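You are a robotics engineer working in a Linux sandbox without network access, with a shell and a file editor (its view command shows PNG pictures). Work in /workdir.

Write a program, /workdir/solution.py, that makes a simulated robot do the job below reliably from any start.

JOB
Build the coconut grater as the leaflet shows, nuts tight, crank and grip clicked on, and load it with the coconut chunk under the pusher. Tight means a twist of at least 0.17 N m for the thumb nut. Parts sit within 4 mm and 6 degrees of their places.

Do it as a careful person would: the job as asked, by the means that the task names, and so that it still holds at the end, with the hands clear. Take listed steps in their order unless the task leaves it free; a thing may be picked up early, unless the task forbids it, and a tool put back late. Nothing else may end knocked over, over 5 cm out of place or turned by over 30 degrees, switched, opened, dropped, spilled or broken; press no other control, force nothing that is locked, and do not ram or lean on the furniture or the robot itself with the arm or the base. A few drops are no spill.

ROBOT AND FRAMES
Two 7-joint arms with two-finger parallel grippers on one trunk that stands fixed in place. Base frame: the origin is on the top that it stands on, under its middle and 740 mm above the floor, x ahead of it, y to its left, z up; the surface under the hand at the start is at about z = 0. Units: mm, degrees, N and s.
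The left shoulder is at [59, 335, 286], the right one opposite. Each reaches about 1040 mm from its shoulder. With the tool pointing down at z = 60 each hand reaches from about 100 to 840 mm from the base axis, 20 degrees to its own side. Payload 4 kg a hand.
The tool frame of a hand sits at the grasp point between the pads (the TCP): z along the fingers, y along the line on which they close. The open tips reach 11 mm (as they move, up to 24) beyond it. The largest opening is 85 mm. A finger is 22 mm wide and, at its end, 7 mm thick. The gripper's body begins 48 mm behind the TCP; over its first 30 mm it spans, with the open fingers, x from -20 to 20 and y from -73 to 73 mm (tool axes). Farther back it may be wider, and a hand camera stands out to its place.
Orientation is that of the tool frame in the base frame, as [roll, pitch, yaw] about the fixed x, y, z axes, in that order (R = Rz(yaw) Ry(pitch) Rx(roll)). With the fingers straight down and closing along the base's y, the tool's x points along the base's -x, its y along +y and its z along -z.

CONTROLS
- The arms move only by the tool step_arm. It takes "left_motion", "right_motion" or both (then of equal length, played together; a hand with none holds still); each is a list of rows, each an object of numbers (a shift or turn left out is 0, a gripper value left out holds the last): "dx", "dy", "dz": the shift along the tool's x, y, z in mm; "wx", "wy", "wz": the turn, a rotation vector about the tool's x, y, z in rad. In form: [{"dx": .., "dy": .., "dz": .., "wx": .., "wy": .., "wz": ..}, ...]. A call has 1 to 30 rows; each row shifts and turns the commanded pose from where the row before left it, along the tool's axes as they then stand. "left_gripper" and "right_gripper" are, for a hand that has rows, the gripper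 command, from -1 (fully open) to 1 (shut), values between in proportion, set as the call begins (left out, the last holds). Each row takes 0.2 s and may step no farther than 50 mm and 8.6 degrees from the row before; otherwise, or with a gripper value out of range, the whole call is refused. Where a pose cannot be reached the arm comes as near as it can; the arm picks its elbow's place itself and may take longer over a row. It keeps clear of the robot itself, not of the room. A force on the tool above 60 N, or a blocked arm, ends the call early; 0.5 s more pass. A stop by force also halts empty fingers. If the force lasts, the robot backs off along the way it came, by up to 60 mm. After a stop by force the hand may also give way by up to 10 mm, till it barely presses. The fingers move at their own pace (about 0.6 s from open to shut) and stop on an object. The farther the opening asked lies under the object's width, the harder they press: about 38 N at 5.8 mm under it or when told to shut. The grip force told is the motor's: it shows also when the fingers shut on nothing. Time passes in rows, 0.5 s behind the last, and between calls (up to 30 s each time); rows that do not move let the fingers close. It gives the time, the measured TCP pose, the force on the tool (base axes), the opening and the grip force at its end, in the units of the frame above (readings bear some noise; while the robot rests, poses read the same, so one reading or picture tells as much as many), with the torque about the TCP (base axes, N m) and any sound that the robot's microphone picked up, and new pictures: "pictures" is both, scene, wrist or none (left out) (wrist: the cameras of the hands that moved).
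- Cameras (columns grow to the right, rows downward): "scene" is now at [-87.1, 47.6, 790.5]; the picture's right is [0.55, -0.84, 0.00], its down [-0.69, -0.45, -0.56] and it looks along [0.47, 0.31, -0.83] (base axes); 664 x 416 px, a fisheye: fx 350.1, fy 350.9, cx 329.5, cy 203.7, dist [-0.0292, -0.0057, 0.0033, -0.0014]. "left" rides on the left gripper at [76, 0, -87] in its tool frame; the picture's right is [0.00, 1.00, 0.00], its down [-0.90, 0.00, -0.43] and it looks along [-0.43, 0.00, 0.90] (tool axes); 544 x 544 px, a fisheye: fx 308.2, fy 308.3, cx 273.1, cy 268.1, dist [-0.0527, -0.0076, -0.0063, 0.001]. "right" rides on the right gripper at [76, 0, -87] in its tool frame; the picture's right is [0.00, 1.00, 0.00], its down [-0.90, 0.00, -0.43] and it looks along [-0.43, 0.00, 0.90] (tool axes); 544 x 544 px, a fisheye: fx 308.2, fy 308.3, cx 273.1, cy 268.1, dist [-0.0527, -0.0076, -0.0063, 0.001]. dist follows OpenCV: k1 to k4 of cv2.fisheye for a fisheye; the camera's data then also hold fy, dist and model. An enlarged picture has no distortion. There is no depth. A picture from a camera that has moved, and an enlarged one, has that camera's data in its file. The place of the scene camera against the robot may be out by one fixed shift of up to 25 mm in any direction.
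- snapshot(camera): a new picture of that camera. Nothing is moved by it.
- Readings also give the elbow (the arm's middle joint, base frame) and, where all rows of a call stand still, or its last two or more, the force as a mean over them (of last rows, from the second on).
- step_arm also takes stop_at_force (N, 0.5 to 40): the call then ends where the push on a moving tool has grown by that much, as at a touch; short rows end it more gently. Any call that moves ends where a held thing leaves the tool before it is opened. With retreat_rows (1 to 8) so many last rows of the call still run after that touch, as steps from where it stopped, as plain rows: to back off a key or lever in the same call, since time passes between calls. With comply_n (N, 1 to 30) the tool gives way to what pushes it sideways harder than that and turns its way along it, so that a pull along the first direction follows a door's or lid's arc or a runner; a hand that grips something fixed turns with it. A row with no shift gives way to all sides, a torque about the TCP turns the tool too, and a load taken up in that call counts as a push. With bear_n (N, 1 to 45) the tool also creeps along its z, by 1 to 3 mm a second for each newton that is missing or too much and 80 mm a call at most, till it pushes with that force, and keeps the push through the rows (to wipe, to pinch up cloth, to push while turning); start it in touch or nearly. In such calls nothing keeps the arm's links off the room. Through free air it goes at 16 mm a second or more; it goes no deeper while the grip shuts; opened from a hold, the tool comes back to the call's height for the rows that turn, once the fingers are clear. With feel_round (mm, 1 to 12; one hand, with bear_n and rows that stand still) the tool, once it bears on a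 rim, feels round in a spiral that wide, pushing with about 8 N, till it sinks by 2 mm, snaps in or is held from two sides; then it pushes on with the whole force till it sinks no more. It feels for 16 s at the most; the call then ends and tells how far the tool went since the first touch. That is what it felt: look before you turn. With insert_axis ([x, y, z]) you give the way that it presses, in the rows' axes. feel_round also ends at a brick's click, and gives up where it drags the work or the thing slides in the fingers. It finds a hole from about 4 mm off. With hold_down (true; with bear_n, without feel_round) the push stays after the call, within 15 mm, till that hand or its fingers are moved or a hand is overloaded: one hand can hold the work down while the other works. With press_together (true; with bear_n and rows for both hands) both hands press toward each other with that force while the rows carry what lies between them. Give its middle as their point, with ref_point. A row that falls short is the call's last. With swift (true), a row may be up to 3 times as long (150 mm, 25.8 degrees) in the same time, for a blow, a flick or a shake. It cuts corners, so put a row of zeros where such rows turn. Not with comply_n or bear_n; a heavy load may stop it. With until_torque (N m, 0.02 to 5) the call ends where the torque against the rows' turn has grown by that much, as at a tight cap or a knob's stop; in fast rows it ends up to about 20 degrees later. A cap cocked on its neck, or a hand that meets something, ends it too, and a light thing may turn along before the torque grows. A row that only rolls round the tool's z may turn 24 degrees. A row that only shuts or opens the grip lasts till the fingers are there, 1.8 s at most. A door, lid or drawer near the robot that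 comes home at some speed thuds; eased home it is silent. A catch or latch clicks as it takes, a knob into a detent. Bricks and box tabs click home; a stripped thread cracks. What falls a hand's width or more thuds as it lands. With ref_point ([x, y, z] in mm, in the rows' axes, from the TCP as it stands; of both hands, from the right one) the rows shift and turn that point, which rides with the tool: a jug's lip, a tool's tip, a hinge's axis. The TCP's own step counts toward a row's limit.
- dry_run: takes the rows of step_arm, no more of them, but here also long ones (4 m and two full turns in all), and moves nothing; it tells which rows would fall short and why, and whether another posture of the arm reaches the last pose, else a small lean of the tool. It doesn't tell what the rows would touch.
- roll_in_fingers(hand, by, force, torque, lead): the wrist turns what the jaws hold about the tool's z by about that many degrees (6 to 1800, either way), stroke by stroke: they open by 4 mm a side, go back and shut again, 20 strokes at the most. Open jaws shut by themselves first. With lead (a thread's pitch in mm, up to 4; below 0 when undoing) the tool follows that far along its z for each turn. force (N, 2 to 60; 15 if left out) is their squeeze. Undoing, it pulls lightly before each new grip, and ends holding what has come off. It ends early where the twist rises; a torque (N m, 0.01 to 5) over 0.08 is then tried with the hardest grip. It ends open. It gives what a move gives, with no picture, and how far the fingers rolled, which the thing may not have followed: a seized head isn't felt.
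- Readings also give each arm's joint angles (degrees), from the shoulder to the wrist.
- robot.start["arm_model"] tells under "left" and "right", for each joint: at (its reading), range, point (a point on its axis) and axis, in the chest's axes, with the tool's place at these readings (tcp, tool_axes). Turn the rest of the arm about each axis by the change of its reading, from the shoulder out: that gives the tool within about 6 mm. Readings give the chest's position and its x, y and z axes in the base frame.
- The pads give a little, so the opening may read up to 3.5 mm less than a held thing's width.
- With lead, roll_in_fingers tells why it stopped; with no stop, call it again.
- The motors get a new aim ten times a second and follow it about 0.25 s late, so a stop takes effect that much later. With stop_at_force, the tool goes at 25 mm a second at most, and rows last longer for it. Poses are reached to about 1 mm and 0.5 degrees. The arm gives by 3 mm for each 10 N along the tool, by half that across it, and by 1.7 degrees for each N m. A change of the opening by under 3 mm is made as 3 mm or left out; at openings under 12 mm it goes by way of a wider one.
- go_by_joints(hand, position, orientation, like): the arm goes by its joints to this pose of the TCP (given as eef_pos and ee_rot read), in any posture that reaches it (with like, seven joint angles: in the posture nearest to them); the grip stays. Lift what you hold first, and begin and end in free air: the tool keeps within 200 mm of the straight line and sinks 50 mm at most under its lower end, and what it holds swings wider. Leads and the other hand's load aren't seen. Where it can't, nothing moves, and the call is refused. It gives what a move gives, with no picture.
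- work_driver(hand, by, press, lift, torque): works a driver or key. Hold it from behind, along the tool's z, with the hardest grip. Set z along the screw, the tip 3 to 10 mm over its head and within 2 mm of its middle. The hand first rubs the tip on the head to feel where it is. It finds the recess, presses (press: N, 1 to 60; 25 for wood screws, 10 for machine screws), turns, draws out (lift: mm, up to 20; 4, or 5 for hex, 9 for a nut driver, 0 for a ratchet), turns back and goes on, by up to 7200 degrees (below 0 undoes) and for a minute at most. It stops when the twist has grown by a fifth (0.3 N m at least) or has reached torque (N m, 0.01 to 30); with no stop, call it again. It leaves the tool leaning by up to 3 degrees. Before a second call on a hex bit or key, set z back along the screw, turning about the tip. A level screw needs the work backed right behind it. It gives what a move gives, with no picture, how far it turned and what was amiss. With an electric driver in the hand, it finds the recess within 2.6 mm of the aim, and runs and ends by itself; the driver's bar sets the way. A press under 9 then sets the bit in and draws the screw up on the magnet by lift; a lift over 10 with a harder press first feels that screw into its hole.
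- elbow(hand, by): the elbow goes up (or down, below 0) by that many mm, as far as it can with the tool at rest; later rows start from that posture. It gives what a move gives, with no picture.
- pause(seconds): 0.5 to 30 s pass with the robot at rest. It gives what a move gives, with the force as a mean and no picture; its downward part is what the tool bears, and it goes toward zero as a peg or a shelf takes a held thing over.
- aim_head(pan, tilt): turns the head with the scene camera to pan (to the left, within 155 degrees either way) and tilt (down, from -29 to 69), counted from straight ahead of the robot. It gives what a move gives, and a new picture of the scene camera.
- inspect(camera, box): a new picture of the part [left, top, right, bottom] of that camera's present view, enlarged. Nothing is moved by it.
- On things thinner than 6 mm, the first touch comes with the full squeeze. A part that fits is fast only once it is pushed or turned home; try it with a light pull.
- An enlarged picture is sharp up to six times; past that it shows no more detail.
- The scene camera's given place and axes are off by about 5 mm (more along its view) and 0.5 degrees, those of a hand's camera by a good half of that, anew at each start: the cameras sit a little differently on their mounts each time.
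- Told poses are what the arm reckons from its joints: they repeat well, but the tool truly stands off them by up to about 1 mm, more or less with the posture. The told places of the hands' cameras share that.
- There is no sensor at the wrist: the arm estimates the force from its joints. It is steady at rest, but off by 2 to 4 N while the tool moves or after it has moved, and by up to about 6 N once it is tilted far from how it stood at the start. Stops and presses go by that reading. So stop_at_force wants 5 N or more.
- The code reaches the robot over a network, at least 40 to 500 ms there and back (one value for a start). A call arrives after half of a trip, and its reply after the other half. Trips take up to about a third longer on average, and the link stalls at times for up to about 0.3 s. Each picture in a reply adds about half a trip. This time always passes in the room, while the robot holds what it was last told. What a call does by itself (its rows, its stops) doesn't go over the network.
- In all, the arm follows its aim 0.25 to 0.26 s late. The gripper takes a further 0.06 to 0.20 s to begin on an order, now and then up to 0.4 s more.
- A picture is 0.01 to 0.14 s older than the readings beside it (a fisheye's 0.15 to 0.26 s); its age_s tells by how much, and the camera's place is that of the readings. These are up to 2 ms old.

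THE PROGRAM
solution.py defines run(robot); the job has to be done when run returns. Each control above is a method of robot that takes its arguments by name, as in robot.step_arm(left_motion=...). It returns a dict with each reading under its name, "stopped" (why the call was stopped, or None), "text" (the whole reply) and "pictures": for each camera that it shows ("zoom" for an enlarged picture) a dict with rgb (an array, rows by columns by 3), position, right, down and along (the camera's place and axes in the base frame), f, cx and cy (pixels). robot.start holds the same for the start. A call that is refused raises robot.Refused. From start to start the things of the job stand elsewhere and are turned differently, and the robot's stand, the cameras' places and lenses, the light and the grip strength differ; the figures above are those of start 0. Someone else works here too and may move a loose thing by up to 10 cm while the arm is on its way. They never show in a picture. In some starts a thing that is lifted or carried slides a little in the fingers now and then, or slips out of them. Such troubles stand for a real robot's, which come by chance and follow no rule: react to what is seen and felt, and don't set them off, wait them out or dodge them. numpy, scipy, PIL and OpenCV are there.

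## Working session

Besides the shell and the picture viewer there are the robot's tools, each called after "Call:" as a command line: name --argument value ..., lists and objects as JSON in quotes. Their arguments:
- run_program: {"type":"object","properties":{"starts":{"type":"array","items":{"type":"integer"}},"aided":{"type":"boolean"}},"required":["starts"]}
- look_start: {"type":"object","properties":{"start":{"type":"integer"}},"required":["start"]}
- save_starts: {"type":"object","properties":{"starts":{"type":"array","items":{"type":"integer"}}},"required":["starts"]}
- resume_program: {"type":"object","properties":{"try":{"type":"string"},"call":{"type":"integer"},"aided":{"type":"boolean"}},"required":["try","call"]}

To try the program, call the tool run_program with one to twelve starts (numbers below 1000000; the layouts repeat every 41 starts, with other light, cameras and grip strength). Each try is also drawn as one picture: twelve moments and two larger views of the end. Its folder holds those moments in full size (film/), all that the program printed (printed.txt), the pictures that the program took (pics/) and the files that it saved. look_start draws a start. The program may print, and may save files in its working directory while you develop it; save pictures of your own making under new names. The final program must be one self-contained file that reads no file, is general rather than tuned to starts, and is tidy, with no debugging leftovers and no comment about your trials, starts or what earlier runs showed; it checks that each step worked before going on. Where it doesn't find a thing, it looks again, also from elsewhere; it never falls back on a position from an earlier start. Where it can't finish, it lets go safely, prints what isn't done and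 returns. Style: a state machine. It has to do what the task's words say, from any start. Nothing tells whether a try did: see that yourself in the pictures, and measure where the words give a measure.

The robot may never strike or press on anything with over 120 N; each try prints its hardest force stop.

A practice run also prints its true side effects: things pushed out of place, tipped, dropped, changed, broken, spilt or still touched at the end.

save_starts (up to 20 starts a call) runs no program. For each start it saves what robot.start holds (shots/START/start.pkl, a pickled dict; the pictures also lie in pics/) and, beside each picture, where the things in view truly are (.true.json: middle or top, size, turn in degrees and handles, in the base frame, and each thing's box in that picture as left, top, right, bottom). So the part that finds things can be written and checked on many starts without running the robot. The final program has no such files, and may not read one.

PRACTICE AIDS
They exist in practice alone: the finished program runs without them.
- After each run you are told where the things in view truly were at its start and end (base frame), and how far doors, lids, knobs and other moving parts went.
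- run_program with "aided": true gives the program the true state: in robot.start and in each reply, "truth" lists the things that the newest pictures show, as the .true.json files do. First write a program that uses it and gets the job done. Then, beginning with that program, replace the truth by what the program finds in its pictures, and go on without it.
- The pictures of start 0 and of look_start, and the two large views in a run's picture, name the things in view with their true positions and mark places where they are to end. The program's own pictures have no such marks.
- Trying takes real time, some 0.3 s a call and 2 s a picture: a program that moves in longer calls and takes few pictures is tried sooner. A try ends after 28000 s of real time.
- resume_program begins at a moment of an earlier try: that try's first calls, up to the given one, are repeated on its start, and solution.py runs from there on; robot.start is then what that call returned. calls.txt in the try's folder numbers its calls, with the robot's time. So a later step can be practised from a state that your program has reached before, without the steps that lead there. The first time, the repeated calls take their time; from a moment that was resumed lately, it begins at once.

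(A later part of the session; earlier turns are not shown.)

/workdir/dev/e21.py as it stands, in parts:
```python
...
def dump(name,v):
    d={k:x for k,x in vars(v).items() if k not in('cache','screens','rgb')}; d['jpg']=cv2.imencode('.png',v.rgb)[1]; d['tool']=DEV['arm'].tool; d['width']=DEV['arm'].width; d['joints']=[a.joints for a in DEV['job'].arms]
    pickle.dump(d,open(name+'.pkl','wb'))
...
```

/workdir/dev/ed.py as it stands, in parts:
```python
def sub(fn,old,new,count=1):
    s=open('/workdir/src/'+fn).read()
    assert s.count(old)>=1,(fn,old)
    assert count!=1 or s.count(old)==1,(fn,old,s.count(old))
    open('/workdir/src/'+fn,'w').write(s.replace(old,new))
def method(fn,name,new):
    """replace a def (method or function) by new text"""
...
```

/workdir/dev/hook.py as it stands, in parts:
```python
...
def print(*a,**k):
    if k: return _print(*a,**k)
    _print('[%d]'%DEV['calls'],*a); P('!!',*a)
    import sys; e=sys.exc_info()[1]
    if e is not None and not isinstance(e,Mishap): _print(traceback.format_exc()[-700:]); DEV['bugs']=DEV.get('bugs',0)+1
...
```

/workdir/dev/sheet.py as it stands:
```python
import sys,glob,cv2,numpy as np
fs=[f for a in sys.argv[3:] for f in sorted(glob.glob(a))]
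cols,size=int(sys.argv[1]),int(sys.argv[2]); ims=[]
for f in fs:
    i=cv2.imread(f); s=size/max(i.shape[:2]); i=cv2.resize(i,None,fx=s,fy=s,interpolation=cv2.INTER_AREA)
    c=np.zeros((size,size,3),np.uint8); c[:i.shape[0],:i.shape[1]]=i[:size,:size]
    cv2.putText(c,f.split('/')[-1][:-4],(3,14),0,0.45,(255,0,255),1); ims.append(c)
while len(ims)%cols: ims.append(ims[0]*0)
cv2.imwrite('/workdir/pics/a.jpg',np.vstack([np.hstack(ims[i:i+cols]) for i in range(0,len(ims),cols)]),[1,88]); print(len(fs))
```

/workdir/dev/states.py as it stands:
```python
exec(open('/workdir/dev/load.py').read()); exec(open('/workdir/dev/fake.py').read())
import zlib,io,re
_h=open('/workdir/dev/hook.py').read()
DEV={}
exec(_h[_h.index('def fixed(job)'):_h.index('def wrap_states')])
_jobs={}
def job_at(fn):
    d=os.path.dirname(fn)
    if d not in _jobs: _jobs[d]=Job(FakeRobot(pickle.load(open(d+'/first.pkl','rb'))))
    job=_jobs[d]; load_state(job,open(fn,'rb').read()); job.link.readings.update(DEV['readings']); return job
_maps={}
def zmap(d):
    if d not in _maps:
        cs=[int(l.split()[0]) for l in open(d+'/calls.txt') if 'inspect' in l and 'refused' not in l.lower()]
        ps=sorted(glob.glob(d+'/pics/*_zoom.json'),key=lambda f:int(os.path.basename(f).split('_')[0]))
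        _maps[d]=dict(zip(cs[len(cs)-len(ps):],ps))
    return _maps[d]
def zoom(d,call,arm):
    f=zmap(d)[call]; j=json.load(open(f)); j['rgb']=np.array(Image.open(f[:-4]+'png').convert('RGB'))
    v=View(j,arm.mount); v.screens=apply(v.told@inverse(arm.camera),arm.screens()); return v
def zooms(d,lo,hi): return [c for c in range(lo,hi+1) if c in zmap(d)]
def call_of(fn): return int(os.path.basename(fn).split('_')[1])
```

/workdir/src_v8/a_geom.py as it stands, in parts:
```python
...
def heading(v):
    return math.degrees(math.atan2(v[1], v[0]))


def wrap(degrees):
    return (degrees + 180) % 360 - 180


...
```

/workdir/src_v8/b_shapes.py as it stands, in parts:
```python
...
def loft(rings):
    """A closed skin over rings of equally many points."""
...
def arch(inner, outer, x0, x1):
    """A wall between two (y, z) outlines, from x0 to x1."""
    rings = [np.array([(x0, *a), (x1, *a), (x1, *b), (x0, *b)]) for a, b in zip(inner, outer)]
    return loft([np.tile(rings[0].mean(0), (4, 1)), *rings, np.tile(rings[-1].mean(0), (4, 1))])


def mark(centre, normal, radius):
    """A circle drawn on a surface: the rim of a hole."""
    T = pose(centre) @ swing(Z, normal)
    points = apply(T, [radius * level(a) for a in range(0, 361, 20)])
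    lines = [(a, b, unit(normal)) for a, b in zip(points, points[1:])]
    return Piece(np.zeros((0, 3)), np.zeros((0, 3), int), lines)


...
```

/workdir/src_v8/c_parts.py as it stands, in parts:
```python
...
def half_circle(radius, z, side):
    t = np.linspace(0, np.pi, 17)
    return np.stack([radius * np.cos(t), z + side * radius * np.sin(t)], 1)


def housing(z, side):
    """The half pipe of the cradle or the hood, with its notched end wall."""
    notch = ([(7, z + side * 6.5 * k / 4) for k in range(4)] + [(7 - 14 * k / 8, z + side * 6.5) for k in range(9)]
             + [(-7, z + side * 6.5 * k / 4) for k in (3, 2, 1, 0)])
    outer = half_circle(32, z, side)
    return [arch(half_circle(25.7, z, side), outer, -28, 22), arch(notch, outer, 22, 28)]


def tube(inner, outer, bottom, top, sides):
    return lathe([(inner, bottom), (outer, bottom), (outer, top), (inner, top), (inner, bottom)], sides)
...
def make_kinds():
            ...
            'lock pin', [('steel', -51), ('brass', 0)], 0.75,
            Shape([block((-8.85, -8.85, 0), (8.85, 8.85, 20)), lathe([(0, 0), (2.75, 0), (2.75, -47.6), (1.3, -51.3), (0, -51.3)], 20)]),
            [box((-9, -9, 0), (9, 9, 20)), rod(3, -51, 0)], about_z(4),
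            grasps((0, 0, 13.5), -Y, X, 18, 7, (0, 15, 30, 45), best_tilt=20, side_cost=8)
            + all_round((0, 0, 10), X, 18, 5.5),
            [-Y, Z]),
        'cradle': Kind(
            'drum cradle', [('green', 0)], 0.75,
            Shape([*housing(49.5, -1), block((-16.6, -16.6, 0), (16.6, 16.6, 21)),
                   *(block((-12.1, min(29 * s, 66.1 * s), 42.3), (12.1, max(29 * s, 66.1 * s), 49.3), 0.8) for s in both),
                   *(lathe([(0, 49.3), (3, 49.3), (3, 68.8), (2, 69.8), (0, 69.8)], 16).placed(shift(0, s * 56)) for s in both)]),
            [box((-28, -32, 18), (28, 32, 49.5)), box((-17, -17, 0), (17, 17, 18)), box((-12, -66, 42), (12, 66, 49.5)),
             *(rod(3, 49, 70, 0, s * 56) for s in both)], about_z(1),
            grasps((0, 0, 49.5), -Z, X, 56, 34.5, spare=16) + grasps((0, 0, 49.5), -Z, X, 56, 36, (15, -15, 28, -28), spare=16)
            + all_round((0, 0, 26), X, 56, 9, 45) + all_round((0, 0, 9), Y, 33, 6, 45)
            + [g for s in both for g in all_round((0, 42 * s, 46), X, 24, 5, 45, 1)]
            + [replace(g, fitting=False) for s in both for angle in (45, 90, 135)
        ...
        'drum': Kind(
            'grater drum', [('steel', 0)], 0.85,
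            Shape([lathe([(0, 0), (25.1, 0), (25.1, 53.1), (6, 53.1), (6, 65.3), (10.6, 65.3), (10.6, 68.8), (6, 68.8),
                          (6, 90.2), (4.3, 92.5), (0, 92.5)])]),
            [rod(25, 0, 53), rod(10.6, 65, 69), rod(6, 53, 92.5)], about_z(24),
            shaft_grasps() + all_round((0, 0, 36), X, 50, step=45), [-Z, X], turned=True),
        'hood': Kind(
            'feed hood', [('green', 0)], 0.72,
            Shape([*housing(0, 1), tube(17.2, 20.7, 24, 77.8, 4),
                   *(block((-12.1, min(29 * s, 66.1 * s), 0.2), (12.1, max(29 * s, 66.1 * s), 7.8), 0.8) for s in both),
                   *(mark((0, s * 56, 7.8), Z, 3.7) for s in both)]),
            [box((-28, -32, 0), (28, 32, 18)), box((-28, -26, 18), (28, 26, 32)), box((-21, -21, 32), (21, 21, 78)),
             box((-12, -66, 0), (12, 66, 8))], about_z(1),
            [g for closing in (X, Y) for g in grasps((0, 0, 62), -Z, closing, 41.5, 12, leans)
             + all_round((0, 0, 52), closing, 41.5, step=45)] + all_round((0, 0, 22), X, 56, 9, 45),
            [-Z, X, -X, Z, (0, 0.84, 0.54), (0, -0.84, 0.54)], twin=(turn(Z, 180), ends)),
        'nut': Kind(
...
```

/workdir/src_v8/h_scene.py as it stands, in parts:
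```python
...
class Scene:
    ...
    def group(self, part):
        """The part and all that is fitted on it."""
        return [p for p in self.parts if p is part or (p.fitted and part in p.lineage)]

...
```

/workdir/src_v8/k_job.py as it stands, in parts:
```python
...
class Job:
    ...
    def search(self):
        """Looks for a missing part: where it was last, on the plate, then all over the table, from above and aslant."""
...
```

```bash
cd /workdir && for s in 5 6 10 15 3 14 11 13 22; do echo "== $s"; grep -n "CLICK crank grip" -A22 runs/045_start$s/log.txt | grep -E "CLICK|step|!!" | cut -c1-190 | head -24; done | head -150
```

```text
== 5
449:[664 1387s] CLICK crank grip 
450-[665 1388s]   step right 3 {} [426.9, 88.7, 97.7] F [-2.7, -7.5, 4.1] w 20.9 36.7 
451-[666 1390s]   step right 3 {} [427.1, 89.1, 97.6] F [-3.3, -9.8, 3.8] w 20.9 36.5 
452-[667 1391s]   step right 3 {} [427.5, 90.1, 97.5] F [-3.3, -12.9, 5.9] w 20.9 36.7 
453-[668 1392s]   step right 3 {} [427.8, 90.5, 97.4] F [-4.0, -18.1, 7.4] w 20.9 37.3 
454-[669 1393s]   step right 3 {} [428.0, 90.9, 97.4] F [-4.4, -21.6, 8.2] w 20.9 36.8 
455-[670 1394s]   step right 3 {} [428.3, 91.5, 97.9] F [-4.8, -25.4, 9.9] w 20.9 36.5 
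456-[671 1396s]   step right 3 {} [428.6, 92.8, 98.0] F [-3.9, -27.6, 8.2] w 20.9 37.2 
457-[672 1397s]   step right 3 {} [428.8, 93.1, 98.0] F [-5.3, -31.2, 9.9] w 20.9 36.7 
458-[673 1398s]   step right 3 {} [429.1, 93.2, 97.8] F [-6.1, -35.2, 11.0] w 20.9 36.8 
459-[674 1399s]   step right 3 {} [429.4, 93.5, 97.8] F [-7.0, -41.0, 11.5] w 20.9 36.4 
460-[675 1401s]   step right 3 {} [429.6, 93.8, 97.9] F [-7.2, -44.8, 14.7] w 20.9 37.0 
461-[676 1402s]   step right 3 {} [429.5, 93.9, 98.0] F [-6.3, -46.9, 14.8] w 20.9 36.4 
462-[677 1403s]   step right 3 {} [429.4, 94.0, 98.0] F [-5.5, -48.7, 14.7] w 20.9 36.8 
463-[678 1404s]   step right 3 {} [428.9, 94.2, 98.0] F [-4.2, -51.0, 14.5] w 20.9 36.9 
464-[679 1406s]   step right 3 {} [428.6, 94.2, 98.1] F [-3.5, -51.8, 15.0] w 20.9 37.1 
465-[680 1409s]   step right 13 {} [426.6, 86.5, 97.7] F [0.2, 1.0, 3.1] w 20.9 36.7 
466-[681 1410s]   step right 5 {'t_force': 8} [426.6, 76.9, 98.0] F [-1.3, 5.0, 0.9] w 20.9 36.5 
467-[681 1410s] !! click: the crank grip does not click on
469-[682 1412s]   step right 5 {'t_force': 25} [426.8, 53.0, 96.8] F [0.9, 2.0, 0.7] w 20.9 37.3 
470-[683 1416s]   step right 14 {'t_force': 25} [444.2, 55.9, 162.3] F [0.4, 1.2, -2.0] w 20.9 37.3 
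471-[686 1424s]   step left 21 {'t_force': 25} [420.4, 211.3, 305.1] F [1.5, -0.4, -1.4] w 62.3 0.0 
513:[725 1494s] CLICK crank grip 
514-[726 1495s]   step right 3 {} [427.0, 88.9, 97.4] F [-1.5, -5.4, 0.2] w 20.9 36.8 
== 6
518:[753 1559s] CLICK crank grip 
519-[754 1560s]   step right 3 {} [492.0, 67.3, 96.7] F [-1.1, -4.5, 2.3] w 20.7 43.4 
520-[755 1561s]   step right 3 {} [492.4, 67.7, 96.5] F [-0.1, -7.5, 3.0] w 20.7 43.5 
521-[756 1562s]   step right 3 {} [492.4, 68.3, 96.8] F [0.3, -9.7, 3.4] w 20.7 43.7 
522-[757 1564s]   step right 3 {} [492.8, 69.0, 96.3] F [-0.2, -13.0, 4.7] w 20.7 44.1 
523-[758 1565s]   step right 3 {} [492.9, 69.8, 96.6] F [-0.3, -15.2, 3.9] w 20.7 44.1 
524-[759 1566s]   step right 3 {} [493.3, 71.0, 96.6] F [-0.8, -17.5, 4.3] w 20.7 44.2 
525-[760 1568s]   step right 3 {} [493.4, 72.0, 96.5] F [-0.9, -20.9, 6.2] w 20.7 43.9 
526-[761 1569s]   step right 3 {} [493.8, 72.3, 96.4] F [-2.3, -26.3, 7.2] w 20.7 43.7 
527-[762 1570s]   step right 3 {} [494.0, 72.4, 96.5] F [-2.6, -29.6, 7.9] w 20.7 44.0 
528-[763 1571s]   step right 3 {} [494.3, 72.7, 96.5] F [-4.4, -34.2, 9.8] w 20.7 43.8 
529-[764 1573s]   step right 3 {} [494.5, 73.3, 96.5] F [-4.5, -37.1, 9.0] w 20.7 43.9 
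530-[765 1574s]   step right 3 {} [495.0, 73.7, 96.4] F [-5.5, -41.3, 10.7] w 20.7 44.1 
531-[766 1575s]   step right 3 {} [495.6, 74.6, 96.2] F [-6.5, -42.6, 12.2] w 20.7 43.7 
532-[767 1576s]   step right 3 {} [496.5, 75.3, 96.3] F [-6.7, -44.2, 12.2] w 20.7 44.0 
533-[768 1578s]   step right 3 {} [497.0, 75.8, 96.3] F [-7.0, -45.4, 14.5] w 20.7 44.0 
534-[769 1579s]   step right 3 {} [497.3, 76.3, 96.3] F [-6.7, -46.1, 15.7] w 20.7 44.0 
535-[770 1580s]   step right 3 {} [497.4, 76.4, 96.4] F [-6.8, -47.0, 16.2] w 20.7 44.0 
536-[771 1581s]   step right 3 {} [497.6, 76.4, 96.5] F [-6.2, -47.7, 17.2] w 20.7 43.5 
537-[772 1585s]   step right 15 {} [491.6, 63.0, 96.1] F [0.4, 2.0, -0.8] w 20.7 43.5 
538-[773 1587s]   step right 5 {'t_force': 8} [492.0, 54.3, 96.4] F [-0.5, 0.4, -1.0] w 20.7 43.5 
539-[773 1587s] !! click: the crank grip does not click on
561:[797 1636s] CLICK crank grip 
562-[798 1638s]   step right 3 {} [492.9, 68.9, 96.0] F [-0.2, -3.1, 2.3] w 20.7 44.0 
== 10
448:[652 1516s] CLICK crank grip 
449-[653 1517s]   step right 3 {} [445.3, 172.2, 96.4] F [0.3, -4.0, 4.1] w 20.0 40.0 
450-[654 1519s]   step right 3 {} [445.5, 174.4, 96.6] F [-0.3, -5.9, 5.2] w 20.0 39.9 
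451-[655 1520s]   step right 3 {} [445.8, 174.6, 96.6] F [0.2, -8.4, 5.5] w 20.0 40.1 
452-[656 1522s]   step right 3 {} [446.2, 175.4, 96.6] F [0.3, -10.0, 5.3] w 20.0 40.2 
453-[657 1523s]   step right 3 {} [446.4, 176.5, 96.7] F [0.1, -12.4, 7.0] w 20.0 40.2 
454-[658 1524s]   step right 3 {} [446.3, 177.7, 96.6] F [0.4, -13.8, 7.2] w 20.0 40.1 
455-[659 1526s]   step right 3 {} [446.4, 178.5, 96.3] F [0.2, -16.0, 7.7] w 20.0 39.6 
456-[660 1528s]   step right 3 {} [446.8, 178.8, 96.2] F [-1.2, -20.8, 9.6] w 20.0 39.9 
457-[661 1529s]   step right 3 {} [447.2, 179.4, 96.3] F [0.5, -21.9, 8.1] w 20.0 39.7 
458-[662 1530s]   step right 3 {} [447.4, 179.8, 96.2] F [-1.0, -28.2, 8.1] w 20.0 40.2 
459-[663 1532s]   step right 3 {} [447.7, 180.2, 96.1] F [-0.6, -32.3, 10.1] w 20.0 39.3 
460-[664 1533s]   step right 3 {} [448.0, 180.8, 96.0] F [-0.8, -36.1, 9.1] w 20.0 39.9 
461-[665 1535s]   step right 3 {} [448.3, 182.4, 95.8] F [0.1, -35.0, 9.1] w 20.0 40.1 
462-[666 1536s]   step right 3 {} [448.7, 183.5, 95.6] F [1.0, -37.9, 10.4] w 20.0 40.0 
463-[667 1538s]   step right 3 {} [448.6, 185.1, 95.3] F [1.0, -40.2, 8.8] w 20.0 39.8 
464-[668 1541s]   step right 12 {} [444.0, 172.7, 94.8] F [-0.6, 0.5, 3.7] w 20.0 39.4 
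465-[669 1543s]   step right 5 {'t_force': 8} [445.0, 164.5, 94.9] F [-1.7, 1.3, 3.5] w 20.0 39.4 
466-[669 1543s] !! click: the crank grip does not click on
468-[670 1545s]   step right 6 {'t_force': 25} [453.0, 136.8, 94.5] F [-2.6, 0.2, -0.4] w 20.0 39.7 
469-[671 1549s]   step right 14 {'t_force': 25} [435.6, 134.5, 159.0] F [-1.5, 0.4, 0.6] w 20.0 39.8 
470-[674 1557s]   step left 22 {'t_force': 25} [428.3, 269.6, 321.5] F [1.5, -1.0, 1.4] w 62.4 0.0 
489:[693 1596s] CLICK crank grip 
490-[694 1597s]   step right 3 {} [446.6, 177.8, 97.0] F [0.7, -7.6, 2.7] w 20.0 39.3 
== 15
574:[815 1642s] CLICK crank grip 
575-[816 1644s]   step right 3 {} [420.7, 25.3, 96.8] F [0.0, -6.2, 2.6] w 20.1 37.2 
576-[817 1645s]   step right 3 {} [420.7, 25.7, 96.6] F [0.4, -9.2, 3.0] w 20.1 37.0 
577-[818 1646s]   step right 3 {} [420.9, 26.2, 96.4] F [-0.2, -12.4, 3.8] w 20.1 37.1 
578-[819 1647s]   step right 3 {} [420.8, 27.3, 96.3] F [0.3, -15.0, 4.3] w 20.1 37.1 
579-[820 1648s]   step right 3 {} [421.2, 28.2, 96.2] F [-0.5, -18.3, 5.0] w 20.1 36.5 
580-[821 1650s]   step right 3 {} [421.4, 28.8, 96.4] F [0.1, -20.5, 6.0] w 20.1 37.0 
581-[822 1651s]   step right 3 {} [421.7, 30.1, 96.6] F [-0.9, -24.4, 6.5] w 20.1 36.9 
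582-[823 1652s]   step right 3 {} [421.7, 30.3, 96.6] F [-0.4, -27.4, 6.9] w 20.1 36.5 
583-[824 1653s]   step right 3 {} [421.8, 30.5, 96.5] F [-1.2, -31.0, 8.0] w 20.1 36.8 
584-[825 1655s]   step right 3 {} [421.9, 30.8, 96.6] F [-1.4, -36.6, 9.1] w 20.1 36.2 
585-[826 1656s]   step right 3 {} [422.1, 31.1, 96.6] F [-2.0, -40.0, 9.7] w 20.1 36.9 
586-[827 1657s]   step right 3 {} [422.2, 31.3, 96.6] F [-2.7, -44.9, 12.0] w 20.1 36.6 
587-[828 1658s]   step right 3 {} [422.7, 31.7, 96.4] F [-3.6, -48.0, 13.0] w 20.1 36.6 
588-[829 1660s]   step right 3 {} [423.2, 32.5, 96.3] F [-3.4, -48.9, 13.0] w 20.1 36.5 
589-[830 1661s]   step right 3 {} [423.6, 32.8, 96.4] F [-3.9, -50.5, 15.1] w 20.1 36.9 
590-[831 1662s]   step right 3 {} [423.9, 33.1, 96.4] F [-3.6, -51.8, 15.0] w 20.1 37.0 
591-[832 1663s]   step right 3 {} [424.1, 33.2, 96.4] F [-2.7, -52.6, 17.1] w 20.1 36.7 
592-[833 1667s]   step right 14 {} [419.4, 21.7, 96.8] F [-1.1, 1.9, 1.2] w 20.1 37.1 
593-[834 1668s]   step right 5 {'t_force': 8} [419.6, 12.4, 96.7] F [-0.6, 1.5, 0.7] w 20.1 36.9 
594-[834 1668s] !! click: the crank grip does not click on
596-[835 1670s]   step right 5 {'t_force': 25} [424.5, -9.0, 96.2] F [-0.9, 1.4, 0.3] w 20.1 36.9 
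658:[908 1809s] CLICK crank grip 
659-[909 1810s]   step right 3 {} [421.4, 17.8, 93.9] F [-0.2, -7.1, 4.7] w 21.7 36.9 
== 3
379:[574 1257s] CLICK crank grip 
380-[575 1258s]   step right 3 {} [426.7, 34.4, 96.1] F [1.5, -4.3, 2.9] w 20.0 39.7 
381-[576 1260s]   step right 3 {} [426.9, 35.2, 96.1] F [2.4, -6.7, 1.8] w 20.0 39.6 
382-[577 1261s]   step right 3 {} [427.1, 36.8, 96.2] F [0.4, -8.3, 3.4] w 20.0 40.0 ['heard: snap']
383-[578 1262s]   step right 5 {} [426.5, 31.2, 96.7] F [0.7, 2.8, 2.1] w 20.0 39.9 
385-[585 1277s]   step left 22 {'t_force': 25} [419.2, 161.1, 311.6] F [0.2, -1.1, 0.7] w 61.0 0.0 
398-[594 1295s]   step right 10 {'t_force': 10} [514.5, 70.3, 38.8] F [0.2, 0.5, -1.8] w 38.1 0.1 
399-[595 1297s]   step right 3 {'gripper': 0.51} [514.4, 70.1, 38.7] F [0.3, 0.6, -1.4] w 24.1 10.0 
== 14
503:[718 1443s] CLICK crank grip 
504-[719 1444s]   step right 3 {} [527.3, 116.1, 95.0] F [7.6, -2.1, 2.5] w 21.6 36.4 
505-[720 1446s]   step right 3 {} [526.4, 116.5, 95.0] F [9.6, -2.8, 1.3] w 21.6 36.3 
506-[721 1447s]   step right 3 {} [525.2, 116.9, 94.8] F [10.1, -3.5, 1.9] w 21.6 36.4 
507-[722 1448s]   step right 3 {} [524.7, 117.1, 94.6] F [10.9, -3.7, 1.6] w 21.6 37.0 
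508-[723 1449s]   step right 3 {} [524.3, 117.2, 94.5] F [13.0, -5.0, 2.0] w 21.6 36.3 
509-[724 1450s]   step right 3 {} [524.0, 117.9, 94.4] F [14.3, -6.4, 0.9] w 21.6 37.0 
510-[725 1451s]   step right 3 {} [522.9, 118.1, 94.3] F [16.9, -6.1, -0.6] w 21.6 36.7 
511-[726 1452s]   step right 3 {} [521.2, 119.0, 94.2] F [16.2, -7.4, -0.2] w 21.6 37.0 ['heard: snap']
512-[727 1455s]   step right 9 {} [526.6, 116.7, 94.3] F [-1.4, 1.4, 1.0] w 21.6 37.2 
513-[728 1457s]   step right 7 {'t_force': 35} [532.6, 124.3, 93.4] F [-2.3, -1.3, 3.3] w 21.6 36.3 
514-[729 1458s]   step right 2 {} [532.9, 124.7, 93.4] F [-2.3, -1.9, 3.5] w 21.6 36.5 
516-[736 1471s]   step left 21 {'t_force': 25} [446.1, 191.4, 321.2] F [0.8, -1.3, -2.8] w 62.4 0.0 
== 11
417:[626 1250s] CLICK crank grip 
418-[627 1252s]   step right 3 {} [374.4, 177.3, 94.0] F [-3.2, -2.2, 0.5] w 21.1 40.7 
419-[628 1253s]   step right 3 {} [374.5, 178.3, 94.0] F [-3.6, -5.7, 1.7] w 21.1 41.1 
420-[629 1254s]   step right 3 {} [374.9, 179.8, 94.0] F [-3.4, -8.1, 3.0] w 21.1 40.8 
421-[630 1255s]   step right 3 {} [375.2, 181.7, 94.1] F [-2.9, -9.5, 2.6] w 21.1 40.9 
422-[631 1256s]   step right 3 {} [375.7, 183.0, 93.9] F [-3.7, -12.7, 3.0] w 21.1 40.5 
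423-[632 1257s]   step right 3 {} [375.7, 185.5, 94.0] F [-4.4, -12.8, 2.8] w 21.1 40.6 ['heard: snap']
424-[633 1259s]   step right 6 {} [373.7, 180.9, 94.4] F [-0.9, 4.5, 0.0] w 21.1 40.8 
425-[634 1261s]   step right 7 {'t_force': 35} [380.6, 179.6, 93.7] F [-3.3, 3.4, 3.1] w 21.1 40.3 
426-[635 1262s]   step right 2 {} [383.2, 179.2, 93.7] F [-3.0, 2.2, 2.2] w 21.1 41.6 
428-[642 1275s]   step left 20 {'t_force': 25} [371.4, 311.1, 311.1] F [-1.0, -1.6, -1.2] w 62.4 0.1 
== 13
438:[683 1548s] CLICK crank grip 
439-[684 1549s]   step right 3 {} [441.1, 223.4, 97.9] F [-1.1, -9.7, 3.8] w 20.9 29.4 
440-[685 1551s]   step right 3 {} [441.4, 223.7, 97.5] F [-1.4, -12.5, 4.7] w 20.9 29.1 
441-[686 1552s]   step right 3 {} [442.0, 224.5, 97.4] F [-2.4, -15.3, 5.5] w 20.9 29.7 
442-[687 1554s]   step right 3 {} [442.8, 225.1, 97.4] F [-3.8, -18.0, 6.4] w 20.9 29.4 
443-[688 1555s]   step right 3 {} [443.3, 227.1, 97.3] F [-3.0, -19.4, 6.4] w 20.9 29.4 
444-[689 1556s]   step right 3 {} [443.9, 227.9, 97.4] F [-3.5, -21.9, 7.5] w 20.9 29.7 
445-[690 1558s]   step right 3 {} [444.4, 228.8, 97.6] F [-4.5, -26.9, 7.2] w 20.9 29.3 ['heard: snap']
446-[691 1560s]   step right 8 {} [440.1, 221.7, 97.4] F [1.3, 0.9, -0.7] w 20.9 30.1 
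447-[692 1562s]   step right 7 {'t_force': 35} [442.1, 221.5, 97.5] F [0.2, -0.1, 1.0] w 20.9 29.9 
448-[693 1564s]   step right 2 {} [442.1, 221.6, 97.5] F [0.7, 0.1, 1.0] w 20.9 30.0 
450-[700 1579s]   step left 21 {'t_force': 25} [447.0, 349.6, 312.0] F [-0.3, -0.4, -1.0] w 61.2 0.1 
== 22
```

```bash
cd /workdir && python3 dev/sheet.py 3 500 'runs/045_start8/L04[4-9]*' && grep -n -E "#4[0-9]$|preference|merit|STUDY" runs/045_start8/log.txt | sed -n 1,50p | cut -c1-170
```

```text
6
45:[70 215s] STUDY  
47:[73 250s]   merit 1.04
49:[73 250s] STUDY  
51:[75 253s]   merit 1.08
52:[75 253s]   locate post 0.94 d[ 0.  0. -0.] r[ 0.   0.  -0.1] err[ 1.  -1.2 -0.7] y-162.0 t0 #40
53:[75 253s]   merit 1.11
54:[75 253s]   preference -32
56:[75 253s] STUDY  
57:[78 257s]   locate base 0.88 d[2.2 2.6 0.4] r[ 0.   0.  -0.3] err[ 0.7  1.4 -0.7] y-90.0 t0 #41
58:[78 257s]   merit 1.26
60:[78 257s] STUDY  
61:[80 260s]   locate cradle 0.88 d[ 0.2  0.2 -0. ] r[ 0.   0.  -0.2] err[ 0.   0.3 -0.1] y-31.0 t0 #42
62:[80 260s]   merit 1.18
63:[80 260s]   locate cradle 0.67 d[0. 0. 0.] r[0. 0. 0.] err[ 0.1  0.4 -0.1] y-31.0 t0 #43
64:[80 260s]   merit 0.89
65:[80 260s]   preference 95
67:[80 260s] STUDY  
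68:[82 262s]   locate hood 0.79 d[-0.7  1.5  0.3] r[ 0.   0.  -0.3] err[-0.5  1.   0.1] y-48.0 t0 #44
69:[82 262s]   merit 1.10
70:[82 262s]   locate hood 0.85 d[ 0.1 -0.1  0.2] r[ 0.  0. -0.] err[-0.4  0.8  0.3] y-48.0 t0 #45
71:[82 262s]   merit 1.18
72:[82 262s]   preference 4
73:[89 277s]   locate hood 0.88 d[ 1.1 -0.7 -0.2] r[0.  0.  0.3] err[ 0.6  0.2 -0.1] y-48.0 t0 #46
74:[89 277s]   merit 1.22
75:[89 277s]   locate hood 0.83 d[ 0.1 -0.  -0.2] r[0. 0. 0.] err[ 0.7  0.2 -0.3] y-48.0 t0 #47
76:[89 277s]   merit 1.15
77:[89 277s]   preference -11
78:[90 277s]   locate hood 0.89 d[-0.3 -0.3 -0.1] r[0. 0. 0.] err[ 0.3 -0.1 -0.2] y-48.0 t0 #48
79:[90 277s]   merit 1.24
80:[90 277s]   locate hood 0.83 d[ 0.  -0.  -0.2] r[ 0.  0. -0.] err[ 0.4 -0.1 -0.4] y-48.0 t0 #49
81:[90 277s]   merit 1.15
82:[90 277s]   preference -10
```

View /workdir/pics/a.jpg

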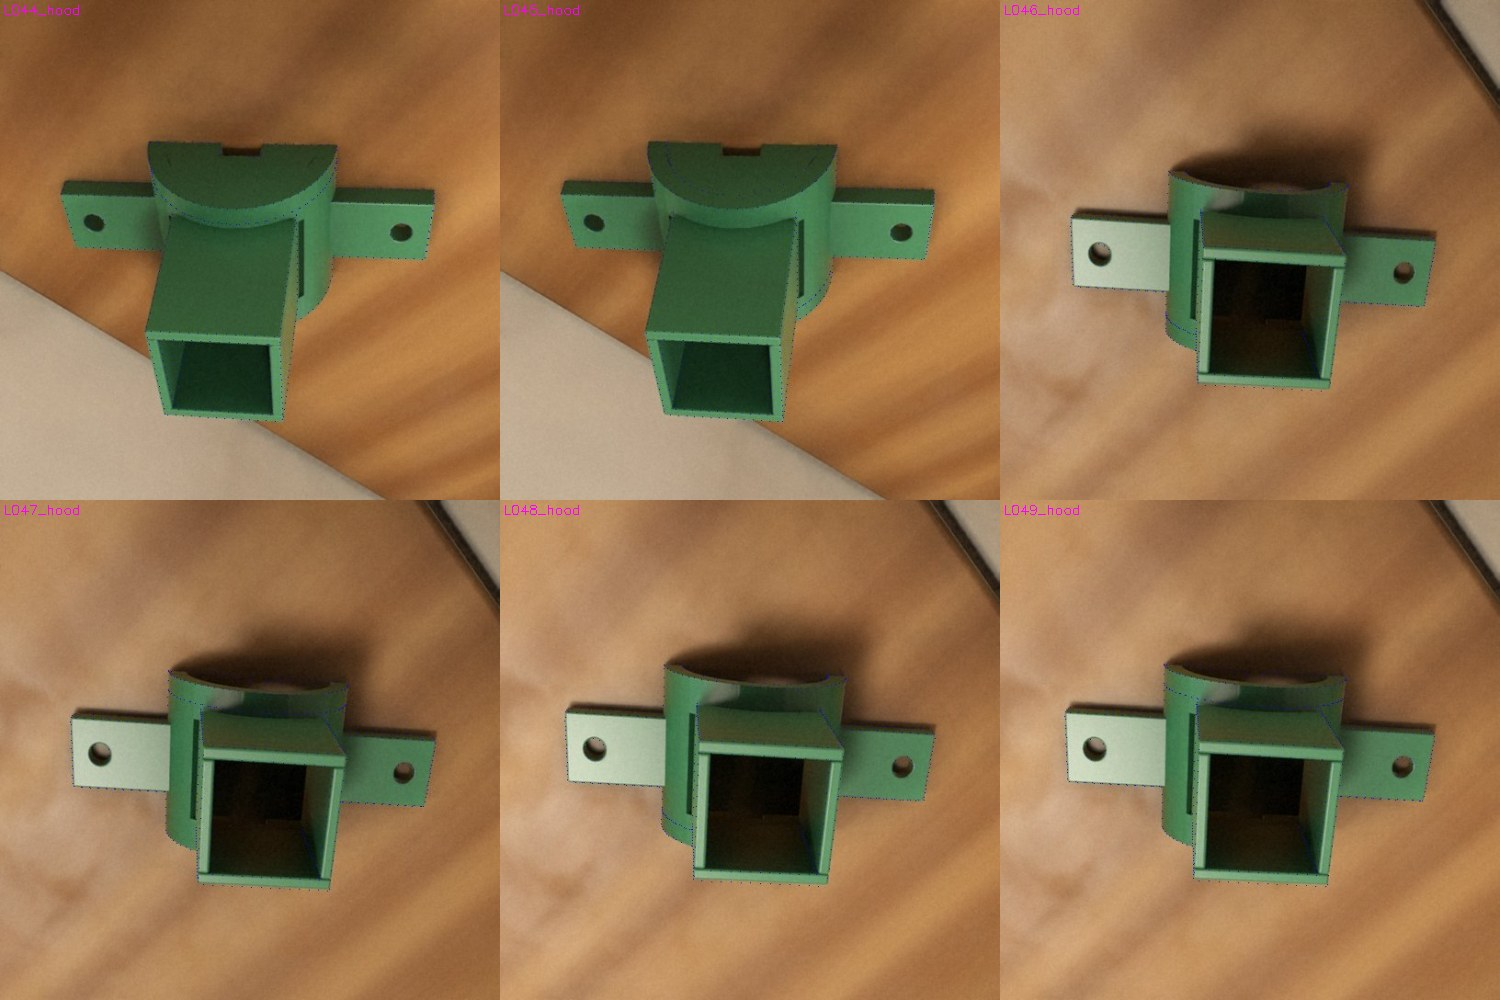

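```bash
cd /workdir && cat src/b_shapes.py; sed -n 1,60p src/h2_survey.py; cat dev/load.py
```

```text
# ----------------------------------------------------------------------------
# Shapes: triangle meshes with the edges that a camera can see.
# ----------------------------------------------------------------------------

@dataclass
class Piece:
    vertices: np.ndarray
    faces: np.ndarray
    lines: list = field(default_factory=list)

    def placed(self, T):
        lines = [(apply(T, a), apply(T, b), T[:3, :3] @ n) for a, b, n in self.lines]
        return Piece(apply(T, self.vertices), self.faces, lines)


def loft(rings):
    """A closed skin over rings of equally many points."""
    rings = np.array(rings, float)
    count, size = rings.shape[:2]
    i, j = np.mgrid[:count - 1, :size].reshape(2, -1)
    a, b = i * size + j, i * size + (j + 1) % size
    faces = np.concatenate([np.stack([a, b, b + size], 1), np.stack([a, b + size, a + size], 1)])
    vertices = rings.reshape(-1, 3)
    same = (np.linalg.norm(vertices[:, None] - vertices, axis=2) < 1e-6).argmax(1)
    faces = same[faces]
    faces = faces[(faces != np.roll(faces, 1, 1)).all(1)]
    return Piece(vertices, faces if np.linalg.det(vertices[faces]).sum() > 0 else faces[:, ::-1])


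def lathe(profile, sides=32):
    """Turns (radius, z) points about z; with four sides the radius is half the square's width."""
    t = (np.arange(sides) + 0.5) * 2 * np.pi / sides
    scale = math.sqrt(2) if sides == 4 else 1.0
    return loft([np.stack([r * scale * np.cos(t), r * scale * np.sin(t), np.full(sides, z)], 1)
                 for r, z in profile])


def block(low, high, rounding=0.0):
    middle, half = np.add(high, low) / 2, np.subtract(high, low) / 2
    if not rounding:
        cube = lathe([(0, -1), (1, -1), (1, 1), (0, 1)], 4)
        return Piece(middle + cube.vertices * half, cube.faces)
    ball = unit([(i, j, k) for i in range(5) for j in range(5) for k in range(5) if i + j + k == 4])
    signs = np.array([(i, j, k) for i in (-1, 1) for j in (-1, 1) for k in (-1, 1)])
    pattern = (signs[:, None] * (3 + ball)).reshape(-1, 3)
    hull = ConvexHull(pattern)
    faces = hull.simplices.copy()
    inward = np.linalg.det(pattern[faces]) < 0
    faces[inward] = faces[inward, ::-1]
    core = half - rounding
    lines = []
    for corner in signs:
        for axis in np.eye(3)[corner > 0]:
            normal = unit(corner * (1 - axis))
            lines.append((middle + corner * core + rounding * normal,
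                          middle + (corner - 2 * axis) * core + rounding * normal, normal))
    return Piece(middle + (signs[:, None] * (core + rounding * ball)).reshape(-1, 3), faces, lines)


def arch(inner, outer, x0, x1):
    """A wall between two (y, z) outlines, from x0 to x1."""
    rings = [np.array([(x0, *a), (x1, *a), (x1, *b), (x0, *b)]) for a, b in zip(inner, outer)]
    return loft([np.tile(rings[0].mean(0), (4, 1)), *rings, np.tile(rings[-1].mean(0), (4, 1))])


def mark(centre, normal, radius):
    """A circle drawn on a surface: the rim of a hole."""
    T = pose(centre) @ swing(Z, normal)
    points = apply(T, [radius * level(a) for a in range(0, 361, 20)])
    lines = [(a, b, unit(normal)) for a, b in zip(points, points[1:])]
    return Piece(np.zeros((0, 3)), np.zeros((0, 3), int), lines)


def seam(radius, z):
    """A line drawn round a turned surface."""
    lines = [(radius * level(a) + z * Z, radius * level(a + 15) + z * Z, level(a + 7.5)) for a in range(0, 360, 15)]
    return Piece(np.zeros((0, 3)), np.zeros((0, 3), int), lines)


def unhidden(points, eye, triangles):
    """Tells which points no triangle hides from the eye."""
    seen = np.ones(len(points), bool)
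    if not len(points) or not len(triangles):
        return seen
    a, b, c = (triangles - eye).transpose(1, 0, 2)
    volume = np.einsum('ij,ij->i', a, np.cross(b, c))
    a, b, c, volume = (v[volume < 0] for v in (a, b, c, volume))
    rays = points - eye
    rays = (rays * (1 - 0.6 / np.linalg.norm(rays, axis=1, keepdims=True))).astype(np.float32)
    sides = [rays @ (np.cross(p, q) / volume[:, None]).T.astype(np.float32) for p, q in ((a, b), (b, c), (c, a))]
    inside = (sides[0] >= 0) & (sides[1] >= 0) & (sides[2] >= 0) & (sides[0] + sides[1] + sides[2] > 1)
    return ~inside.any(1)


class Shape:
    CREASE = math.cos(math.radians(32))

    def __init__(self, pieces):
        self.pieces = pieces
        ends, normals, marked = [], [], []
        for piece in pieces:
            v, f = piece.vertices, piece.faces
            face_normals = unit(np.cross(v[f[:, 1]] - v[f[:, 0]], v[f[:, 2]] - v[f[:, 0]]))
            sides = {}
            for face, n in zip(f.tolist(), face_normals):
                for k in range(3):
                    sides.setdefault(tuple(sorted((face[k], face[k - 1]))), []).append(n)
            for (i, j), n in sides.items():
                ends.append((v[i], v[j]))
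                normals.append((n[0], n[-1]))
                marked.append(False)
            for a, b, n in piece.lines:
                ends.append((a, b))
                normals.append((n, n))
                marked.append(True)
        self.ends, self.normals, self.marked = np.array(ends), np.array(normals), np.array(marked)
        self.bend = np.einsum('ij,ij->i', self.normals[:, 0], self.normals[:, 1])
        self.lengths = np.linalg.norm(self.ends[:, 1] - self.ends[:, 0], axis=1)
        self.triangles = np.concatenate([p.vertices[p.faces] for p in pieces])
        self.corners = np.unique(self.triangles.reshape(-1, 3).round(2), axis=0)
        self.low, self.high = self.corners.min(0), self.corners.max(0)
        self.middle = (self.low + self.high) / 2
        self.radius = np.linalg.norm(self.corners - self.middle, axis=1).max()
        self.focus = None

    def about(self, centre, radius):
        """The same shape, of which only the edges near a point are looked for."""
        twin = copy.copy(self)
        twin.middle, twin.focus = np.array(centre, float), radius
        return twin

    def skin(self, eye, count=400):
        """Points spread evenly over the surface that the eye sees."""
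        a, b, c = self.triangles.transpose(1, 0, 2)
        run = np.cumsum(np.maximum((np.cross(b - a, c - a) * unit(eye - a)).sum(1), 0))
        faces = np.searchsorted(run, (np.arange(count) + 0.5) * run[-1] / count)
        shares = np.random.default_rng(0).dirichlet((1, 1, 1), count)
        points = np.einsum('ij,ijk->ik', shares, self.triangles[faces])
        return points[unhidden(points, eye, self.triangles)]

    def outline(self, eye, count):
        """About count points on the edges seen from the eye: points, directions, on the silhouette."""
        facing = np.einsum('ikj,ij->ik', self.normals, unit(eye - self.ends.mean(1)))
        front = facing > 0
        silhouette = (front[:, 0] != front[:, 1]) & (self.bend < 0.9999)
        inner = front.all(1) & ((self.bend < self.CREASE) | (self.marked & (facing[:, 0] > 0.3)))
        edges = np.flatnonzero(silhouette | inner)
        run = np.cumsum(self.lengths[edges])
        count = count if self.focus is None else math.ceil(run[-1] * 30 / self.focus)
        along = (np.arange(count) + 0.5) * run[-1] / count
        k = np.searchsorted(run, along)
        edges = edges[k]
        t = (run[k] - along) / self.lengths[edges]
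        a, b = self.ends[edges, 0], self.ends[edges, 1]
        points = a + t[:, None] * (b - a)
        seen = np.linalg.norm(points - self.middle, axis=1) < (self.focus or np.inf)
        seen[seen] = unhidden(points[seen], eye, self.triangles)
        return points[seen], unit(b - a)[seen], silhouette[edges][seen]


# ----------------------------------------------------------------------------
# Reading the table from wide pictures: its edges, and what stands on it.
# ----------------------------------------------------------------------------

CELL = 3.0
PLATE = 16.0
GRID = np.stack(np.meshgrid(np.arange(-45, 780, CELL), np.arange(-720, 780, CELL), [0.0], indexing='ij'), -1)[:, :, 0]


def disc(radius):
    return cv2.getStructuringElement(cv2.MORPH_ELLIPSE, (2 * round(radius) + 1,) * 2)


def shadow(view, bodies):
    """The pixels that convex bodies, each given by its corners, cover."""
    mask = np.zeros(view.rgb.shape[:2], np.uint8)
    for corners in bodies:
        cv2.fillConvexPoly(mask, cv2.convexHull(np.clip(view.project(corners), -2000, 2000).round().astype(np.int32)), 1)
    return mask


class Overview:
    """A wide picture, sorted into wood, sharp edges, other colours, and what cannot be seen."""

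    def __init__(self, view, robot):
        self.view = view
        robot = [body for body in robot if ((body - view.eye) @ view.pose[:3, 2] > 20).all()]
        blind = cv2.dilate(shadow(view, view.screens), disc(9)) | cv2.dilate(shadow(view, robot), disc(3))
        columns, rows = np.meshgrid(*(np.arange(n) for n in view.size))
        self.seen = (blind == 0) & (np.hypot(columns - view.centre[0], rows - view.centre[1]) < 0.85 * view.focal[0])
        tone = view.smooth(0.9)
        light, red, yellow = tone.transpose(2, 0, 1)
        brownish = self.seen & (red > 12) & (yellow > 22)
        wood = np.median(tone[brownish if brownish.any() else self.seen], 0)
        self.wooden = self.seen & (yellow > 0.68 * wood[2]) & (np.abs(red - wood[1]) < 25) & (light > wood[0] - 75)
        self.foreign = self.seen & ((yellow < 0.32 * wood[2]) | (red < wood[1] - 35))
        gx, gy = (cv2.Sobel(tone, cv2.CV_32F, *order, scale=0.25) for order in ((1, 0), (0, 1)))
        slope = np.sqrt((gx ** 2 + gy ** 2).sum(2)) * self.seen
        self.edginess = slope / max(np.median(slope[self.wooden]), 2.2)

    def at(self, image, points):
        """The image's values where these points appear, and zero beyond its border."""
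        pixels = self.view.project(points).round().astype(int)
        u, v = np.moveaxis(np.clip(pixels, 0, self.view.size - 1), -1, 0)
        return image[v, u] * self.view.shows(pixels)

    def things(self, area, known=()):
        """Numbers the patches of the grid at which the picture shows something other than the known bodies."""
        unknown = cv2.dilate(shadow(self.view, known), disc(4)) == 0
        edginess = self.at(self.edginess * unknown, GRID) * area
        mask = (edginess > 2.9) | (self.at(self.foreign & unknown, GRID) & area)
        mask = binary_fill_holes(cv2.morphologyEx(mask.astype(np.uint8), cv2.MORPH_CLOSE, disc(2)))
        count, labels = cv2.connectedComponents(cv2.morphologyEx(mask.astype(np.uint8), cv2.MORPH_OPEN, disc(1)))
        return labels * (np.bincount(labels[edginess > 4], minlength=count) >= 7)[labels]

    def blobs(self, area, known):
        """The table points of each unknown thing, the largest first."""
        labels = self.things(area, known)
        return sorted((GRID[labels == k] for k in np.unique(labels) if k), key=len, reverse=True)

import glob,pickle,json,time,sys,os
for f in sorted(glob.glob('/workdir/src/*.py')): exec(compile(open(f).read(),f,'exec'))
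from PIL import Image
np.set_printoptions(precision=2,suppress=True,linewidth=200)
def overlay(view,items,up=1,col=(0,0,255)):
    im=cv2.resize(view.rgb,None,fx=up,fy=up,interpolation=cv2.INTER_CUBIC)
    for shape,T in items:
        p,_,s=shape.outline(apply(inverse(T),view.eye),900); w=apply(T,p); w=w[unhidden(w,view.eye,view.screens)]
        for u in (view.project(w)+0.5)*up-0.5:
            if 0<=u[0]<im.shape[1]-1 and 0<=u[1]<im.shape[0]-1: im[int(round(u[1])),int(round(u[0]))]=col
    return im
def sheet(ims,fn,cols=4,size=544):
    ims=[cv2.resize(i,(size,size),interpolation=cv2.INTER_AREA) if i.shape[:2]!=(size,size) else i for i in ims]
    while len(ims)%cols: ims.append(ims[0]*0)
    Image.fromarray(np.vstack([np.hstack(ims[i:i+cols]) for i in range(0,len(ims),cols)])).save(fn)
def loadview(fn):
    v=View.__new__(View); vars(v).update(pickle.load(open(fn,'rb'))); v.cache={}; return v
def show(T):
    return '%s rpy%s'%(T[:3,3].round(1),Rotation.from_matrix(T[:3,:3]).as_euler('xyz',degrees=True).round(1))
def rpy(p,a): return pose(p,Rotation.from_euler('xyz',a,degrees=True).as_matrix())
```

```bash
cd /workdir && cp -r src src_v9 && cat > /tmp/e.py <<'EOF'
exec(open('/workdir/dev/ed.py').read())
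method('c_parts.py','housing','''
def housing(z, side):
    """The half pipe of the cradle or the hood, with its notched end wall."""
    notch = ([(7, z + side * 6.5 * k / 4) for k in range(4)] + [(7 - 14 * k / 8, z + side * 6.5) for k in range(9)]
             + [(-7, z + side * 6.5 * k / 4) for k in (3, 2, 1, 0)])
    rings = [[(-28, *inner), (22, *inner), (22, *edge), (28, *edge), (28, *outer), (-28, *outer)]
             for inner, edge, outer in zip(half_circle(25.7, z, side), notch, half_circle(32, z, side))]
    return loft([[(25, 29, z)] * 6, *rings, [(25, -29, z)] * 6])
''')
sub('c_parts.py','*housing(49.5, -1)','housing(49.5, -1)')
sub('c_parts.py','*housing(0, 1)','housing(0, 1)')
s=open('/workdir/src/b_shapes.py').read()
a=s.index('def arch('); b=s.index('def mark(')
open('/workdir/src/b_shapes.py','w').write(s[:a]+s[b:])
EOF
python3 /tmp/e.py; grep -n "arch(" src/*.py
cat > dev/t44.py <<'EOF'
exec(open('/workdir/dev/states.py').read())
out=[]
for d in sorted(glob.glob('/workdir/runs/04[0-5]_start*')):
    if not os.path.exists(d+'/log.txt'): continue
    L=open(d+'/log.txt').read().split('\n')
    states=sorted(glob.glob(d+'/state_*_CHOOSE.pkl'))
    for i,l in enumerate(L):
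        if 'preference' not in l: continue
        call=int(l[1:].split()[0]); m=re.search(r'locate (\w+) .* err\[(.*)\] y(\S+) t(\S+)',L[i-2])
        if not m: continue
        name=m.group(1); yaw=float(m.group(3))
        st=[s for s in states if call_of(s)>=call]
        if not st or call not in zmap(d): continue
        try: job=job_at(st[0])
        except Exception as e: continue
        part=[p for p in job.scene.parts if p.kind.label.endswith(name)][0]
        j=json.load(open(zmap(d)[call]))
        # which arm: the one whose camera is used
        line=[x for x in open(d+'/calls.txt') if x.split()[0]==str(call)][0]
        arm=job.arms[0] if 'left' in line else job.arms[1]
        v=zoom(d,call,arm)
        A=part.pose; off=wrap(heading(A[:3,0])-yaw)
        out.append(dict(d=d,call=call,name=name,A=A,off=off,old=float(l.split()[-1]),view={k:x for k,x in vars(v).items() if k!='cache'},tilt=m.group(4)))
        print(d[-11:],call,name,'off %.0f'%off,l.split()[-1],m.group(4))
pickle.dump(out,open('/tmp/twins.pkl','wb'))
EOF
OMP_NUM_THREADS=1 python3 dev/t44.py 2>&1 | tail -70; head -3 runs/045_start8/calls.txt; grep inspect runs/045_start8/calls.txt | head -2
```

```text
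src/k_job.py:181:    def search(self):
045_start10 58 post off -179 31 0
045_start10 65 cradle off 1 86 0
045_start10 68 hood off -0 25 0
045_start11 72 post off -180 14 0
045_start11 75 post off -180 12 0
045_start11 80 cradle off -1 70 0
045_start11 82 hood off -0 27 0
045_start13 64 hood off -0 -36 0
045_start13 68 post off 0 32 0
045_start13 72 cradle off -1 105 0
045_start14 73 post off -180 33 0
045_start14 79 cradle off 0 100 0
045_start14 84 hood off 1 18 0
045_start15 73 post off 180 -32 0
045_start15 77 cradle off 0 110 0
045_start15 80 hood off -1 37 0
045_start16 70 post off 1 0 0
045_start16 74 post off 1 0 0
045_start16 77 post off 1 -18 0
045_start16 84 cradle off 0 2 0
045_start16 94 cradle off 0 76 0
045_start16 96 cradle off 0 76 0
045_start16 99 hood off 180 4 0
045_start16 102 hood off 180 -8 0
045_start16 103 hood off 180 -7 0
/045_start2 71 post off 180 29 0
/045_start2 79 cradle off 0 106 0
/045_start2 84 cradle off 0 83 0
/045_start2 87 hood off 0 36 0
/045_start2 173 cradle off 0 88 0
/045_start2 178 cradle off 0 82 0
/045_start2 196 cradle off 0 104 0
/045_start2 201 cradle off 0 83 0
/045_start2 238 cradle off 0 15 41
/045_start2 240 cradle off 0 84 41
/045_start2 242 cradle off 0 87 41
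045_start22 73 cradle off 0 100 0
045_start22 76 hood off 0 44 0
045_start22 79 post off -0 28 0
/045_start3 66 post off -0 -33 0
/045_start3 72 cradle off 0 120 0
/045_start3 75 hood off -0 42 0
/045_start5 76 cradle off -0 92 0
/045_start5 81 hood off -1 46 0
/045_start5 86 post off 180 33 0
/045_start6 68 post off -0 31 0
/045_start6 72 cradle off -1 92 0
/045_start6 75 hood off -0 36 0
/045_start8 75 post off -1 -32 0
/045_start8 80 cradle off -1 95 0
/045_start8 82 hood off -180 4 0
/045_start8 89 hood off -180 -11 0
/045_start8 90 hood off -180 -10 0
1 2.4 s go_by_joints
2 4.6 s go_by_joints
3 6.8 s go_by_joints
10 21.7 s inspect
11 21.9 s inspect
```

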